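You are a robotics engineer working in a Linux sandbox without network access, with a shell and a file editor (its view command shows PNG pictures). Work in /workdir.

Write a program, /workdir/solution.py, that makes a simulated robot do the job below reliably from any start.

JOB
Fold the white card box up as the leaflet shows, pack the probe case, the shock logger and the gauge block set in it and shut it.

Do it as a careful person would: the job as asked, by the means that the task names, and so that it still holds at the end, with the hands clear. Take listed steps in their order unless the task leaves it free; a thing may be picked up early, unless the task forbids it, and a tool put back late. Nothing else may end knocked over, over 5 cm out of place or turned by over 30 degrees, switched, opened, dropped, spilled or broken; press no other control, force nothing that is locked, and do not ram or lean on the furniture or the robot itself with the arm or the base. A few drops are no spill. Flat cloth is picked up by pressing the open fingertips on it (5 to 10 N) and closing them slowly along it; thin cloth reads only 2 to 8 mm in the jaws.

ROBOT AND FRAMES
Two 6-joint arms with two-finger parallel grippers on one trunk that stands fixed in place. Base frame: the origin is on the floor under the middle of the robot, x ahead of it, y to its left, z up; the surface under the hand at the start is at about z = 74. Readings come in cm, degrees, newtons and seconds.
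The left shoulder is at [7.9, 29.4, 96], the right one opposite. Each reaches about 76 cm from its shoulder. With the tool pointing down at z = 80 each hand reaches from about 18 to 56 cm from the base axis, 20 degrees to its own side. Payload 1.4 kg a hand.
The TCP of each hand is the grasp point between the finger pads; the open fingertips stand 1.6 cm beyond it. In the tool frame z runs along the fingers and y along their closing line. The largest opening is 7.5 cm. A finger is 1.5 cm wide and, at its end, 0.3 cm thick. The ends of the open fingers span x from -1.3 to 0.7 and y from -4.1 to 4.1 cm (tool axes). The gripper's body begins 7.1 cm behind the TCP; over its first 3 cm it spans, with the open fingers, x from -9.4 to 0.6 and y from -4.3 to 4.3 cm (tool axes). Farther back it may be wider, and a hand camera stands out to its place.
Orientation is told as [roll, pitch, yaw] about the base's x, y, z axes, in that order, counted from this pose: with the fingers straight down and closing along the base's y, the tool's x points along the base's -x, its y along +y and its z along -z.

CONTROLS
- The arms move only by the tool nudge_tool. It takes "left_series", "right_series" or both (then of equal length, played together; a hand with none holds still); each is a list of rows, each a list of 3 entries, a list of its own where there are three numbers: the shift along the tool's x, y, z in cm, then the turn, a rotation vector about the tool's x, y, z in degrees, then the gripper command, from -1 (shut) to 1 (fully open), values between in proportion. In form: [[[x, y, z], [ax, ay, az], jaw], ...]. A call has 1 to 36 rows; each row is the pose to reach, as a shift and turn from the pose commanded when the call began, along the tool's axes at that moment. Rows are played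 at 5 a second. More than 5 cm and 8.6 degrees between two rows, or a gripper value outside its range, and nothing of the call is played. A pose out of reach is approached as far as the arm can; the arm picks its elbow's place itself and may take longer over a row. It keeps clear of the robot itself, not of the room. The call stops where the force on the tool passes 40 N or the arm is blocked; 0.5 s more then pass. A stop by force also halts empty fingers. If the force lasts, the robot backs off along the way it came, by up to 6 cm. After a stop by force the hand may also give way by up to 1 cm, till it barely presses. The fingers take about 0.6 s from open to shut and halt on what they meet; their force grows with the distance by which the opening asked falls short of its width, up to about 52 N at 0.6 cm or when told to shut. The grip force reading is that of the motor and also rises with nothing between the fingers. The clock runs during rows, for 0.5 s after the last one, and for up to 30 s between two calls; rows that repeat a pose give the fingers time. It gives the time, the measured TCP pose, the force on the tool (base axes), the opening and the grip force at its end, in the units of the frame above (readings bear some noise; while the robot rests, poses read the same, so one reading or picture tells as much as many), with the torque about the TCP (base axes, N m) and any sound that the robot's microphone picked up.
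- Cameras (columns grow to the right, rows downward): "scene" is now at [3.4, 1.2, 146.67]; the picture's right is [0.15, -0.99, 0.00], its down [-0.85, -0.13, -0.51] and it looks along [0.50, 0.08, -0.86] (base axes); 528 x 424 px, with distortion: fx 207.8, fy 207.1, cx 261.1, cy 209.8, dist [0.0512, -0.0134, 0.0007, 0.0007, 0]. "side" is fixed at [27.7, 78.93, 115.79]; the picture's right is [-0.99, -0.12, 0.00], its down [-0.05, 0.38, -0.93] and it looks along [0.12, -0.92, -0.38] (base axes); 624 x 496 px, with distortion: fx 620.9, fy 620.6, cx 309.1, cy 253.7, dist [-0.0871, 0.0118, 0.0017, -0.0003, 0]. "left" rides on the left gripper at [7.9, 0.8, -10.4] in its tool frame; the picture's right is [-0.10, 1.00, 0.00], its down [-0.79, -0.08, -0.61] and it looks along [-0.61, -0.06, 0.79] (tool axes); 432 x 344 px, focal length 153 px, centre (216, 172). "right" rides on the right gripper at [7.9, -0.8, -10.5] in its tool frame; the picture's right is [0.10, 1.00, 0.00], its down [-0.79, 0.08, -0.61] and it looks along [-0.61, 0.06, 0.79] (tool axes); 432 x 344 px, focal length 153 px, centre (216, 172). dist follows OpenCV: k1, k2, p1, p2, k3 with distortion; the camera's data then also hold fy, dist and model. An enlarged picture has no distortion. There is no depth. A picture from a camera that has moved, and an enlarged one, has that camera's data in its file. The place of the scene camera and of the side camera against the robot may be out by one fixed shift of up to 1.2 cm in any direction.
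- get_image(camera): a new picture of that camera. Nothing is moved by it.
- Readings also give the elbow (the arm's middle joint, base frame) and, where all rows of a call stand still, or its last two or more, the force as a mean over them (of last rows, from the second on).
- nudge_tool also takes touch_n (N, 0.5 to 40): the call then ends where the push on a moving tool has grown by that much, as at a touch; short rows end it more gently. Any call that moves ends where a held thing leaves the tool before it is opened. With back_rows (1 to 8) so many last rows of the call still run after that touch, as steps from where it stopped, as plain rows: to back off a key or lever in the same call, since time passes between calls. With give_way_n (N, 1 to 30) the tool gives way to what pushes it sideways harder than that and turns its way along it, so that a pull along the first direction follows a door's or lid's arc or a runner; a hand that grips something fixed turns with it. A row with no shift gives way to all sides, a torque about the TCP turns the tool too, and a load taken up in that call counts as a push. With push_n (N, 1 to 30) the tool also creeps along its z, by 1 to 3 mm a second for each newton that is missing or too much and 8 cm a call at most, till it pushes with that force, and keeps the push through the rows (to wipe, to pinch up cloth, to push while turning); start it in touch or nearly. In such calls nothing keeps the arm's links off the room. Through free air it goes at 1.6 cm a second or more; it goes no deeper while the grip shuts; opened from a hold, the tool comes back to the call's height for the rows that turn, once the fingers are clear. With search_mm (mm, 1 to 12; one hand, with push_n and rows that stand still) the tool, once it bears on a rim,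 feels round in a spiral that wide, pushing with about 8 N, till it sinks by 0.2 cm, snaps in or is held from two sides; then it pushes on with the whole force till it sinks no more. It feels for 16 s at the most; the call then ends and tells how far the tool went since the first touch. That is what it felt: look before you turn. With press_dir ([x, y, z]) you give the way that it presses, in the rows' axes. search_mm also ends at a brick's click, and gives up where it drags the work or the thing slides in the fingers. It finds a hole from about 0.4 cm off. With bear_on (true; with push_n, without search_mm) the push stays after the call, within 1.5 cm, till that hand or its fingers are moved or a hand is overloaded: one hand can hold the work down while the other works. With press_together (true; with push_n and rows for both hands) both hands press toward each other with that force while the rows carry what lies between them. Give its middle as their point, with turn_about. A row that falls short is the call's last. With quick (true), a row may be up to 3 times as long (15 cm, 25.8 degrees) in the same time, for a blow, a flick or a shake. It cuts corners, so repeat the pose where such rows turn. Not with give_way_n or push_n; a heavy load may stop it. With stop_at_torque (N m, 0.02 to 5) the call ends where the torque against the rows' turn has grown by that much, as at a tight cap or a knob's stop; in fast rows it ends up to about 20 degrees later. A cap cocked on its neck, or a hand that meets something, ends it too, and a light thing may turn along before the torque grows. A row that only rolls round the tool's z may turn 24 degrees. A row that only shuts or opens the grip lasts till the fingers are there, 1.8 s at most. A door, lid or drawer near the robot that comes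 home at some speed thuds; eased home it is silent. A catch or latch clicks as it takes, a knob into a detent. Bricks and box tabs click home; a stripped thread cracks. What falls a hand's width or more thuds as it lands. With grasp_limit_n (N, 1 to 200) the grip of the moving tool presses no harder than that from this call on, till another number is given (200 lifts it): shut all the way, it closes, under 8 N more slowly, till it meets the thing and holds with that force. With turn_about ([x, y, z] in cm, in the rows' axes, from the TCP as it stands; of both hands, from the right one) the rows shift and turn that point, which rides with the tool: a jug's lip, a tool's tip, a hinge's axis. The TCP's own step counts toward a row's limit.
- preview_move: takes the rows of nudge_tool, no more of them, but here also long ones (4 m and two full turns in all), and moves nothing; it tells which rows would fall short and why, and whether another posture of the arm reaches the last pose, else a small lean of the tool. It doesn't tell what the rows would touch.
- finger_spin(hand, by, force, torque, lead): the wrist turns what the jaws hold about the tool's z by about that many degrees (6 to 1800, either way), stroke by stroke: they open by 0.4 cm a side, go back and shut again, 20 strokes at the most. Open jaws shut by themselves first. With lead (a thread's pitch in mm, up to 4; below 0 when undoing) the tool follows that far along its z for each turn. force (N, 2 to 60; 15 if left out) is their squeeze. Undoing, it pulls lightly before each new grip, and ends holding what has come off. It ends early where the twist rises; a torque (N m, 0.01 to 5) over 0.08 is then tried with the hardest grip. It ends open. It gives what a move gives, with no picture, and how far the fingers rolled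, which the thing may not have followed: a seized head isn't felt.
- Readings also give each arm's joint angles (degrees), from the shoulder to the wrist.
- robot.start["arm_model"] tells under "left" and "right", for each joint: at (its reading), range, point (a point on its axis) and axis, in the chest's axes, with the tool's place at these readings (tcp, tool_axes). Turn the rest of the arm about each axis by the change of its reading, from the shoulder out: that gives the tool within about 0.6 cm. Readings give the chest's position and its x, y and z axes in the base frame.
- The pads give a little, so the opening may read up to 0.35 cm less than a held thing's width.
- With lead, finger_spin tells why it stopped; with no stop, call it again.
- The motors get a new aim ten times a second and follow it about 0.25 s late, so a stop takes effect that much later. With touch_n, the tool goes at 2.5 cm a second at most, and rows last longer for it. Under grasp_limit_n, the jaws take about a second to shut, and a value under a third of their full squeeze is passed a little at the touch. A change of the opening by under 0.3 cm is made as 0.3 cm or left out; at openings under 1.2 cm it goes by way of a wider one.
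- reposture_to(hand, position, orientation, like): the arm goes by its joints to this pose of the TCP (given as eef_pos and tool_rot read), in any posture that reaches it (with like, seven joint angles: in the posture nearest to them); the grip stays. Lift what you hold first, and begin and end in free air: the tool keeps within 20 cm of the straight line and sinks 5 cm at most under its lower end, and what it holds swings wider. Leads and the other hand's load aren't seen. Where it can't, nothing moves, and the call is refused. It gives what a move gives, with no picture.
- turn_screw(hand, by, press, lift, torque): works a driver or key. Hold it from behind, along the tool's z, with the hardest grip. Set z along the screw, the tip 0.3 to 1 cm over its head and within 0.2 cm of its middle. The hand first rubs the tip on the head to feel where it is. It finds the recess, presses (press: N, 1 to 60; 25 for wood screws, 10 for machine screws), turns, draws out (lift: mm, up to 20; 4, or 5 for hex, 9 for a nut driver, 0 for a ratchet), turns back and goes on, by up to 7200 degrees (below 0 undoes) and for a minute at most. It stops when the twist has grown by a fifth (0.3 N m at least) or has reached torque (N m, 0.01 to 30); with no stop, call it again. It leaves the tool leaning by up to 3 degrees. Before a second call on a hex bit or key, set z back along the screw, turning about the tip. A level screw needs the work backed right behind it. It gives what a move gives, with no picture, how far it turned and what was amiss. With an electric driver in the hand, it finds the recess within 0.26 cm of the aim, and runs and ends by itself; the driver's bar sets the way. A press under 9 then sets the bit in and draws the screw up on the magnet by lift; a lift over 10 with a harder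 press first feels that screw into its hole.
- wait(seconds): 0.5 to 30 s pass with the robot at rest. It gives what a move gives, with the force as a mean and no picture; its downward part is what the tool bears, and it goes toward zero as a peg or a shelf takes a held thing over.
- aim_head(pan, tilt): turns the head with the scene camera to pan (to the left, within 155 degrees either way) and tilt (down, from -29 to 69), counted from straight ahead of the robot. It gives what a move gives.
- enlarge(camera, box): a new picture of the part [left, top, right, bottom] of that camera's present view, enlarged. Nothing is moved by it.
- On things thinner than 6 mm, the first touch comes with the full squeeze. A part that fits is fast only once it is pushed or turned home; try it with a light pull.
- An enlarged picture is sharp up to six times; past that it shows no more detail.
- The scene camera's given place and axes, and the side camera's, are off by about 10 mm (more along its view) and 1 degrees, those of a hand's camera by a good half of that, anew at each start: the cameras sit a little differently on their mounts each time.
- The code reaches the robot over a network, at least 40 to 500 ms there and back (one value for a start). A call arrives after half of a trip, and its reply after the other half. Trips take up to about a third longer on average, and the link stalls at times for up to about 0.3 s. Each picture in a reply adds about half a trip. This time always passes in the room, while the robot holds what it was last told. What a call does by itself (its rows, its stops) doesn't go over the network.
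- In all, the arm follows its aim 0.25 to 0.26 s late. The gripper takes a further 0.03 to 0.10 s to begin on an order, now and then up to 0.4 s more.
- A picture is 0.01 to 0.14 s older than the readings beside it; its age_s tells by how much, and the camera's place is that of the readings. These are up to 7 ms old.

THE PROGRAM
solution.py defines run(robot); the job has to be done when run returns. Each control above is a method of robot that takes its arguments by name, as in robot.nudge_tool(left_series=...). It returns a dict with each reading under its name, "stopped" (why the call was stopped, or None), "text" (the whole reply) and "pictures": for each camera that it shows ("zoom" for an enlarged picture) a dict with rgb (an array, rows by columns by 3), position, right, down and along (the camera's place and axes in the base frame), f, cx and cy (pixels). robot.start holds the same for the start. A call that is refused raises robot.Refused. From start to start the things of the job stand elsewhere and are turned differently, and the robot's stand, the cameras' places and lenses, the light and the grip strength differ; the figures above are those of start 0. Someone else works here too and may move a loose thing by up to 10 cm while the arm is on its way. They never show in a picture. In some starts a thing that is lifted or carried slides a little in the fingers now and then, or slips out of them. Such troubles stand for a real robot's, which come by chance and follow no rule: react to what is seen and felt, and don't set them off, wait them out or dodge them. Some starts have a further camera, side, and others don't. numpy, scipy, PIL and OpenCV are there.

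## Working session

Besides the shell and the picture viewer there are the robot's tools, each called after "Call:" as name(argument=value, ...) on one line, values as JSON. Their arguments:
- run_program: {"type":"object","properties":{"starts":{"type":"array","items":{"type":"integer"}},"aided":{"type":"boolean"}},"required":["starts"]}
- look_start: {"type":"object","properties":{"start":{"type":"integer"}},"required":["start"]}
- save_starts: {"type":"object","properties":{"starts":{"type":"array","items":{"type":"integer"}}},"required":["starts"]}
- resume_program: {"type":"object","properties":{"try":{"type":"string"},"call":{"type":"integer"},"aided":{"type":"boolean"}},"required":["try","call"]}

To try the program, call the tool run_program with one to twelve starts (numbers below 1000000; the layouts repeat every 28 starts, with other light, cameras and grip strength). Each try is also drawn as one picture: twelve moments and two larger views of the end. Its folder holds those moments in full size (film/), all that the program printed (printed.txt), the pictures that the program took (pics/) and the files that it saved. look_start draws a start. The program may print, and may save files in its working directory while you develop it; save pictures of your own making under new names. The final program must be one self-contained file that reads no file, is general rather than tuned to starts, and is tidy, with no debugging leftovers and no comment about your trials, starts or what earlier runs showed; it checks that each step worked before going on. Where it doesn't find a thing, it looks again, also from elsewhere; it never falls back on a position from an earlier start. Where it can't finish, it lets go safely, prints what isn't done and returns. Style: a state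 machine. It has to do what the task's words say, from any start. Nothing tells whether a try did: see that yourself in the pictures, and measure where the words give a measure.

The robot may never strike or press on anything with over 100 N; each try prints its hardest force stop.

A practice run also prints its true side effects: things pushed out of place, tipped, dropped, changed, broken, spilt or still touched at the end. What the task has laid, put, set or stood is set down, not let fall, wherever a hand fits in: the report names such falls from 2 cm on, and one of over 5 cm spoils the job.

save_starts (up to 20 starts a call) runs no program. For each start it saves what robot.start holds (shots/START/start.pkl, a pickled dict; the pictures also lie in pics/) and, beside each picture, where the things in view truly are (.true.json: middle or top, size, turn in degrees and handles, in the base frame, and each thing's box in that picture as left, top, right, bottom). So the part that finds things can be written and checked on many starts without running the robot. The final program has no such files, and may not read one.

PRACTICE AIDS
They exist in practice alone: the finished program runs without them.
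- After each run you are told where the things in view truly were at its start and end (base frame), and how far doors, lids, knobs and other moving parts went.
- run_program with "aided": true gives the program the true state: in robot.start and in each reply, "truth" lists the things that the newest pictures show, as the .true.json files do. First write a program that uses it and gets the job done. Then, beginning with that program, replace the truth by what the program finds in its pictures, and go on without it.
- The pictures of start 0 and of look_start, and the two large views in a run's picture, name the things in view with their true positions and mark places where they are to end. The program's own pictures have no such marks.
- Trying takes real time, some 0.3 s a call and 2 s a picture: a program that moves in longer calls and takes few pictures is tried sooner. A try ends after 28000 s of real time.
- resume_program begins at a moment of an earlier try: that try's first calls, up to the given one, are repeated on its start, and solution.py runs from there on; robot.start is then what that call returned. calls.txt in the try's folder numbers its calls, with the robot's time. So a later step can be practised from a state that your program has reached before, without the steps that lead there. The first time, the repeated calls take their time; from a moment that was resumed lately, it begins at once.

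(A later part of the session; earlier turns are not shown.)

View /tmp/a.png

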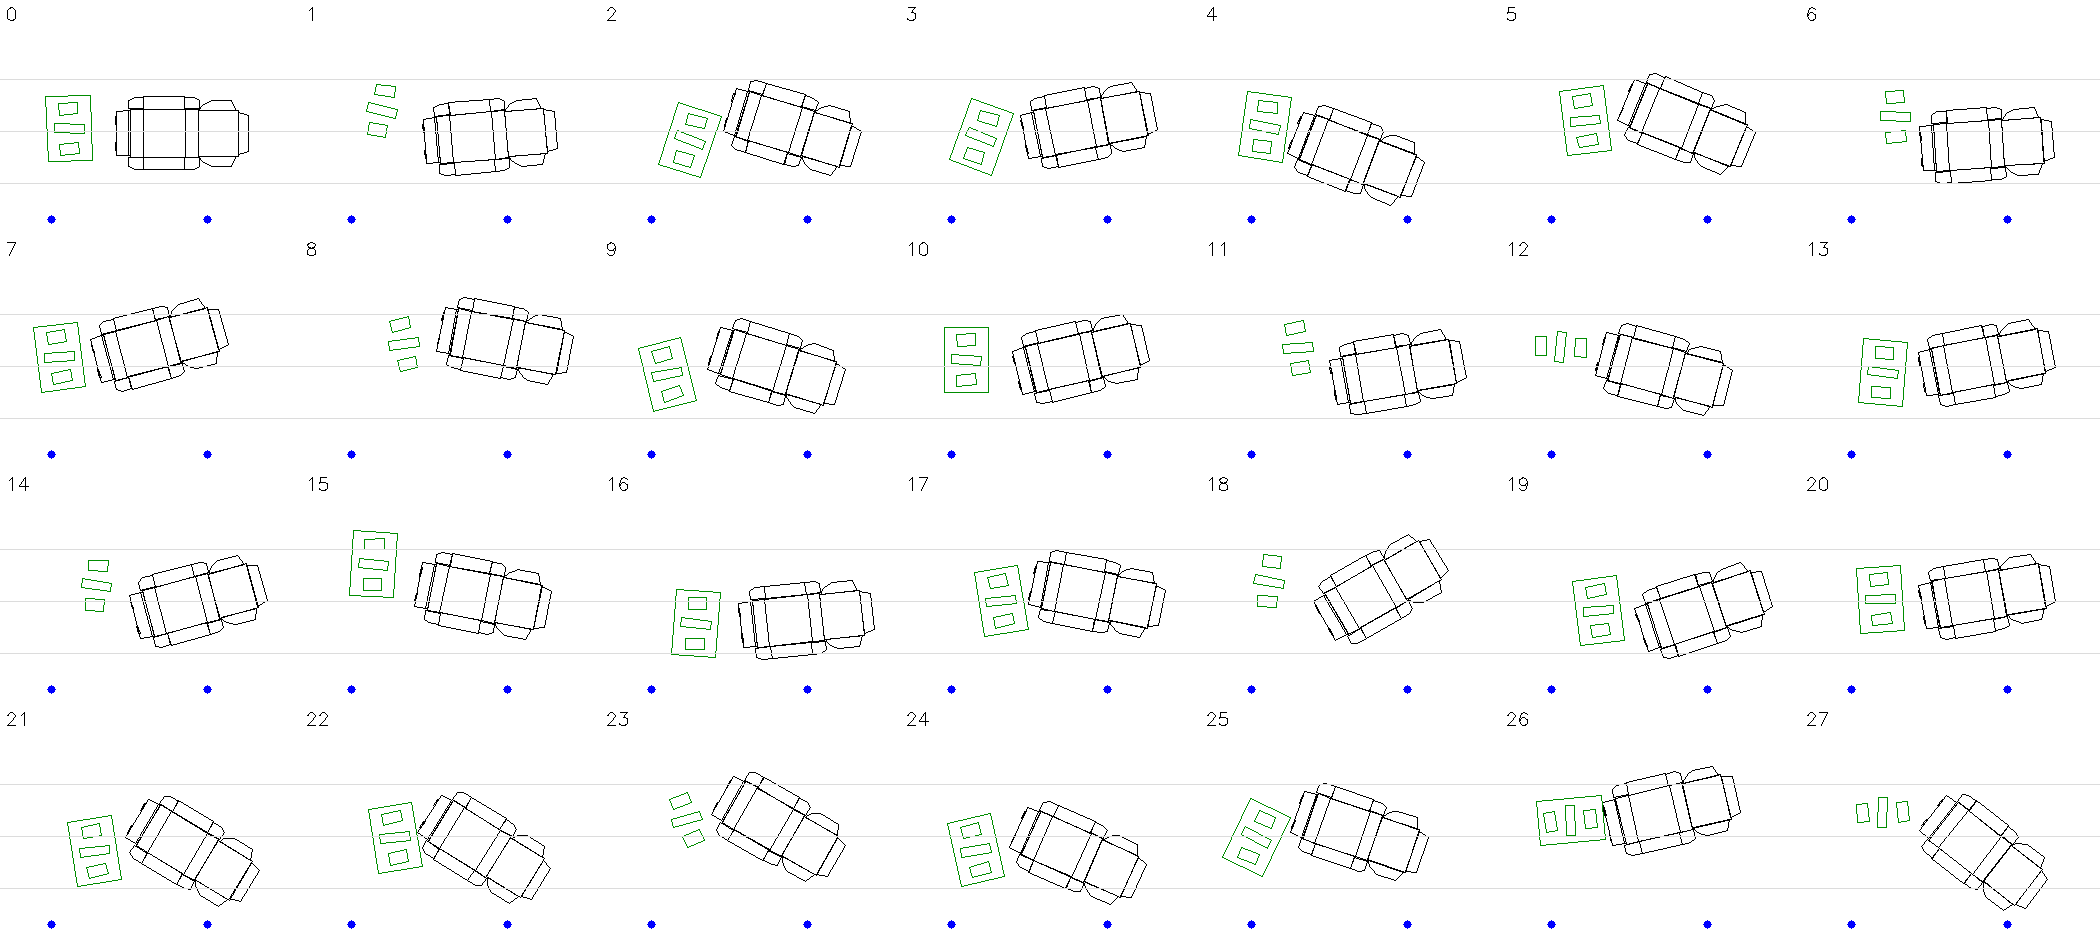

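```bash
cd /workdir; ls src dev; wc -l src/*.py dev/*.py
```

```text
dev:
base0.py
build.sh
l2.sh
last.sh
lib.py
ll.sh
mont.py
vis.py
vtest.py
x.py

src:
a_geom.py
b_blank.py
c_vision.py
d_rig.py
e_fold.py
  126 src/a_geom.py
  139 src/b_blank.py
  315 src/c_vision.py
  233 src/d_rig.py
  263 src/e_fold.py
    9 dev/base0.py
  108 dev/lib.py
   13 dev/mont.py
   24 dev/vis.py
   17 dev/vtest.py
   82 dev/x.py
 1329 total
```

```bash
cd /workdir; cat src/a_geom.py src/b_blank.py
```

```text
import re

import cv2
import numpy as np
from scipy.spatial.transform import Rotation

UP = np.array([0.0, 0.0, 1.0])
TOOL_DOWN = np.diag([-1.0, 1.0, -1.0])


# ---------------------------------------------------------------- geometry

def vec(*values):
    return np.array(values, float)


def unit(v):
    v = np.asarray(v, float)
    return v / np.linalg.norm(v)


def sind(a):
    return np.sin(np.radians(a))


def cosd(a):
    return np.cos(np.radians(a))


def wrap(a):
    return (a + 180.0) % 360.0 - 180.0


def rot(axis, degrees):
    x, y, z = unit(axis)
    k = np.array([[0, -z, y], [z, 0, -x], [-y, x, 0]])
    return np.eye(3) + sind(degrees) * k + (1 - cosd(degrees)) * k @ k


def rotvec(matrix):
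    return Rotation.from_matrix(matrix).as_rotvec(degrees=True)


def rigid(turn=None, shift=(0, 0, 0)):
    pose = np.eye(4)
    if turn is not None:
        pose[:3, :3] = turn
    pose[:3, 3] = shift
    return pose


def turn_about(point, axis, degrees):
    turn = rot(axis, degrees)
    return rigid(turn, np.asarray(point, float) - turn @ point)


def inverse(pose):
    return rigid(pose[:3, :3].T, -pose[:3, :3].T @ pose[:3, 3])


def apply(pose, points):
    return np.asarray(points, float) @ pose[:3, :3].T + pose[:3, 3]


def planar(x, y, z, yaw):
    return rigid(rot(UP, yaw), (x, y, z))


def blend(a, b, share):
    turn = Rotation.from_rotvec(share * rotvec(a[:3, :3].T @ b[:3, :3]), degrees=True)
    return rigid(a[:3, :3] @ turn.as_matrix(), a[:3, 3] + share * (b[:3, 3] - a[:3, 3]))


def gap(a, b):
    """Distance (cm) and angle (degrees) between two poses."""
    return np.linalg.norm(a[:3, 3] - b[:3, 3]), np.linalg.norm(rotvec(a[:3, :3].T @ b[:3, :3]))


def from_reading(position, rpy):
    return rigid(Rotation.from_euler("xyz", rpy, degrees=True).as_matrix() @ TOOL_DOWN, position)


def to_rpy(pose):
    return Rotation.from_matrix(pose[:3, :3] @ TOOL_DOWN).as_euler("xyz", degrees=True)


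class Chain:
    """Kinematics of one arm, from the model that the robot gives."""

    JOINTS = [0, 1, 3, 4, 5, 6]

    def __init__(self, model, chest):
        self.zero = np.array(model["at"])[self.JOINTS]
        self.limits = np.array(model["range"])[self.JOINTS]
        self.points = apply(chest, np.array(model["point"])[self.JOINTS])
        self.axes = np.array([chest[:3, :3] @ unit(model["axis"][j]) for j in self.JOINTS])
        u, _, v = np.linalg.svd(np.array(model["tool_axes"]).T)
        self.tool = chest @ rigid(u @ v, model["tcp"])

    def forward(self, q):
        """Tool pose, and a point and the direction of each joint's axis."""
        pose, points, axes = np.eye(4), [], []
        for point, axis, angle in zip(self.points, self.axes, q - self.zero):
            points.append(apply(pose, point))
            axes.append(pose[:3, :3] @ axis)
            pose = pose @ turn_about(point, axis, angle)
        return pose @ self.tool, np.array(points), np.array(axes)

    def solve(self, goal, q, limited=True):
        """Joint angles for a tool pose, and by how much (cm) they miss it."""
        q = np.array(q, float)
        for _ in range(40):
            pose, points, axes = self.forward(q)
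            error = np.r_[goal[:3, 3] - pose[:3, 3],
                          20 * np.radians(rotvec(goal[:3, :3] @ pose[:3, :3].T))]
            if error @ error < 1e-4:
                break
            jac = np.vstack([np.cross(axes, pose[:3, 3] - points).T, 20 * axes.T])
            step = np.degrees(jac.T @ np.linalg.solve(jac @ jac.T + 0.5 * np.eye(6), error))
            moved = q + step * min(1.0, 25 / np.abs(step).max())
            moved = np.clip(moved, *self.limits.T) if limited else moved
            if np.abs(moved - q).max() < 1e-3:
                break
            q = moved
        return q, np.linalg.norm(error)


# ---------------------------------------------------------------- the card blank
# Box frame: origin under the floor's middle, x toward the front wall, z up.

CARD = 0.3
FLOOR_X, FLOOR_Y = 8.16, 9.15
WALL = 4.9
EAR_X = 7.82
TOP_X, INNER_X, INNER_END = 13.07, 13.76, 18.3
LID_X, FLAP_X, FLAP_END = -13.06, -28.35, -32.4
WING_Y, WING_END = 8.73, 12.8


def rectangle(x0, x1, y0, y1):
    return [(x0, y0), (x1, y0), (x1, y1), (x0, y1)]


def mirrored(half):
    return half + [(x, -y) for x, y in reversed(half)]


def blank_panels():
    """name: (parent, a point on its crease, the way it extends from there, convex outlines)."""
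    tab = [(INNER_END - 0.1, 3.3), (18.6, 3.5), (18.6, 6.5), (INNER_END - 0.1, 6.7)]
    panels = {
        "floor": (None, (0, 0), (1, 0), [rectangle(-FLOOR_X, FLOOR_X, -FLOOR_Y, FLOOR_Y)]),
        "front": ("floor", (FLOOR_X, 0), (1, 0), [rectangle(FLOOR_X, TOP_X, -FLOOR_Y, FLOOR_Y)]),
        "top": ("front", (TOP_X, 0), (1, 0), [rectangle(TOP_X, INNER_X, -8.7, 8.7)]),
        "inner": ("top", (INNER_X, 0), (1, 0),
                  [mirrored([(INNER_X, 8.7), (INNER_END, 8.5)]), tab, [(x, -y) for x, y in tab]]),
        "back": ("floor", (-FLOOR_X, 0), (-1, 0), [rectangle(LID_X, -FLOOR_X, -FLOOR_Y, FLOOR_Y)]),
        "lid": ("back", (LID_X, 0), (-1, 0), [rectangle(FLAP_X, LID_X, -WING_Y, WING_Y)]),
        "flap": ("lid", (FLAP_X, 0), (-1, 0), [mirrored([(FLAP_X, 8.15), (FLAP_END, 7.0)])]),
    }
    rim = FLOOR_Y + WALL
    sided = {
        "side": ("floor", (0, FLOOR_Y), (0, 1), rectangle(-EAR_X, EAR_X, FLOOR_Y, rim)),
        "front ear": ("side", (EAR_X, 0), (1, 0),
                      [(EAR_X, 9.38), (13.7, 9.38), (13.7, 12.72), (11.6, 13.82), (EAR_X, 13.82)]),
        "back ear": ("side", (-EAR_X, 0), (-1, 0),
                     [(-EAR_X, 9.38), (-13.38, 9.38), (-13.38, 12.78), (-11.35, 13.82), (-EAR_X, 13.82)]),
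        "wing": ("lid", (0, WING_Y), (0, 1),
                 [(-13.6, WING_Y), (-13.82, 9.54), (-14.35, 10.36), (-15.25, 11.17), (-16.45, 11.99),
                  (-18.0, WING_END), (-26.0, WING_END), (-27.6, WING_Y)]),
    }
    for mark, s in (("+", 1), ("-", -1)):
        for name, (parent, (px, py), (dx, dy), outline) in sided.items():
            parent += mark if parent == "side" else ""
            panels[name + mark] = (parent, (px, s * py), (dx, s * dy), [[(x, s * y) for x, y in outline]])
    return panels


PANELS = blank_panels()
HINGES = [name for name in PANELS if name != "floor"]
SLOTS = [rectangle(7.22, 7.68, 3.2, 6.8), rectangle(7.22, 7.68, -6.8, -3.2)]


def crease(name):
    """A point on a panel's crease and the axis about which it rises, on the flat blank."""
    _, (px, py), (dx, dy), _ = PANELS[name]
    return vec(px, py, CARD / 2), vec(dy, -dx, 0)


def lineage(name):
    return [] if name == "floor" else [name] + lineage(PANELS[name][0])


def riders(name):
    return [n for n in HINGES if name in lineage(n)]


def panel_poses(angles):
    """Where each panel of the flat blank has gone in the box frame, for these crease angles."""
    poses = {"floor": np.eye(4)}
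    for name in HINGES:
        poses[name] = poses[PANELS[name][0]] @ turn_about(*crease(name), angles[name])
    return poses


class Piece:
    """A convex slab of a panel, as half spaces; its cut faces are dark, its creases white."""

    def __init__(self, panel, outline):
        corners = np.array(outline, float)
        following = np.roll(corners, -1, axis=0)
        if np.sum(corners[:, 0] * following[:, 1] - corners[:, 1] * following[:, 0]) < 0:
            corners = corners[::-1]
            following = np.roll(corners, -1, axis=0)
        self.panel, self.corners, self.following = panel, corners, following
        along = following - corners
        outward = np.c_[along[:, 1], -along[:, 0]] / np.linalg.norm(along, axis=1)[:, None]
        self.normals = np.vstack([np.c_[outward, np.zeros(len(corners))], UP, -UP])
        self.offsets = np.r_[np.sum(outward * corners, axis=1), CARD, 0.0]
        joints = [n for n in HINGES if panel in (n, PANELS[n][0])]
        folded = [any(np.abs((np.array([a, b]) - PANELS[n][1]) @ PANELS[n][2]).max() < 0.02 for n in joints)
                  for a, b in zip(corners, following)]
        self.white = np.r_[folded, True, True].astype(bool)


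PIECES = [Piece(name, outline) for name, (_, _, _, outlines) in PANELS.items() for outline in outlines]
SLOT_PIECES = [Piece("floor", outline) for outline in SLOTS]


def edge_samples(spacing):
    """Points along all outlines on the flat blank: panel, point, direction of the edge."""
    names, points, ways = [], [], []
    for piece in PIECES + SLOT_PIECES:
        for a, b in zip(piece.corners, piece.following):
            count = int(np.linalg.norm(b - a) / spacing)
            for share in (np.arange(count) + 0.5) / max(count, 1):
                names.append(piece.panel)
                points.append(np.r_[a + share * (b - a), CARD])
                ways.append(np.r_[unit(b - a), 0.0])
    return np.array(names), np.array(points), np.array(ways)


def cast(poses, origin, rays):
    """Depth at which each ray meets the card (inf if it does not) and its whiteness (nan in shade)."""
    depth, white = np.full(len(rays), np.inf), np.zeros(len(rays), np.float32)
    rays = rays.astype(np.float32)
    for piece in PIECES:
        pose = poses[piece.panel]
        start = apply(inverse(pose), origin)
        slope = (piece.normals @ pose[:3, :3].T).astype(np.float32) @ rays.T
        slope[slope == 0] = 1e-9
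        reach = (piece.offsets - piece.normals @ start).astype(np.float32)[:, None] / slope
        entering = np.where(slope < 0, reach, -np.inf)
        enter = entering.max(axis=0)
        hit = np.flatnonzero((enter < np.where(slope > 0, reach, np.inf).min(axis=0))
                             & (enter > 0) & (enter < depth))
        depth[hit] = enter[hit]
        shade = piece.white & (piece.normals @ pose[2, :3] < -0.1)
        white[hit] = np.where(shade, np.nan, piece.white)[entering[:, hit].argmax(axis=0)]
        if piece.panel == "floor":
            spot = start + enter[hit, None] * (rays[hit] @ pose[:3, :3])
            for slot in SLOT_PIECES:
                white[hit[np.all(spot @ slot.normals[:-2].T < slot.offsets[:-2], axis=1)]] = 0
    return depth, white
```

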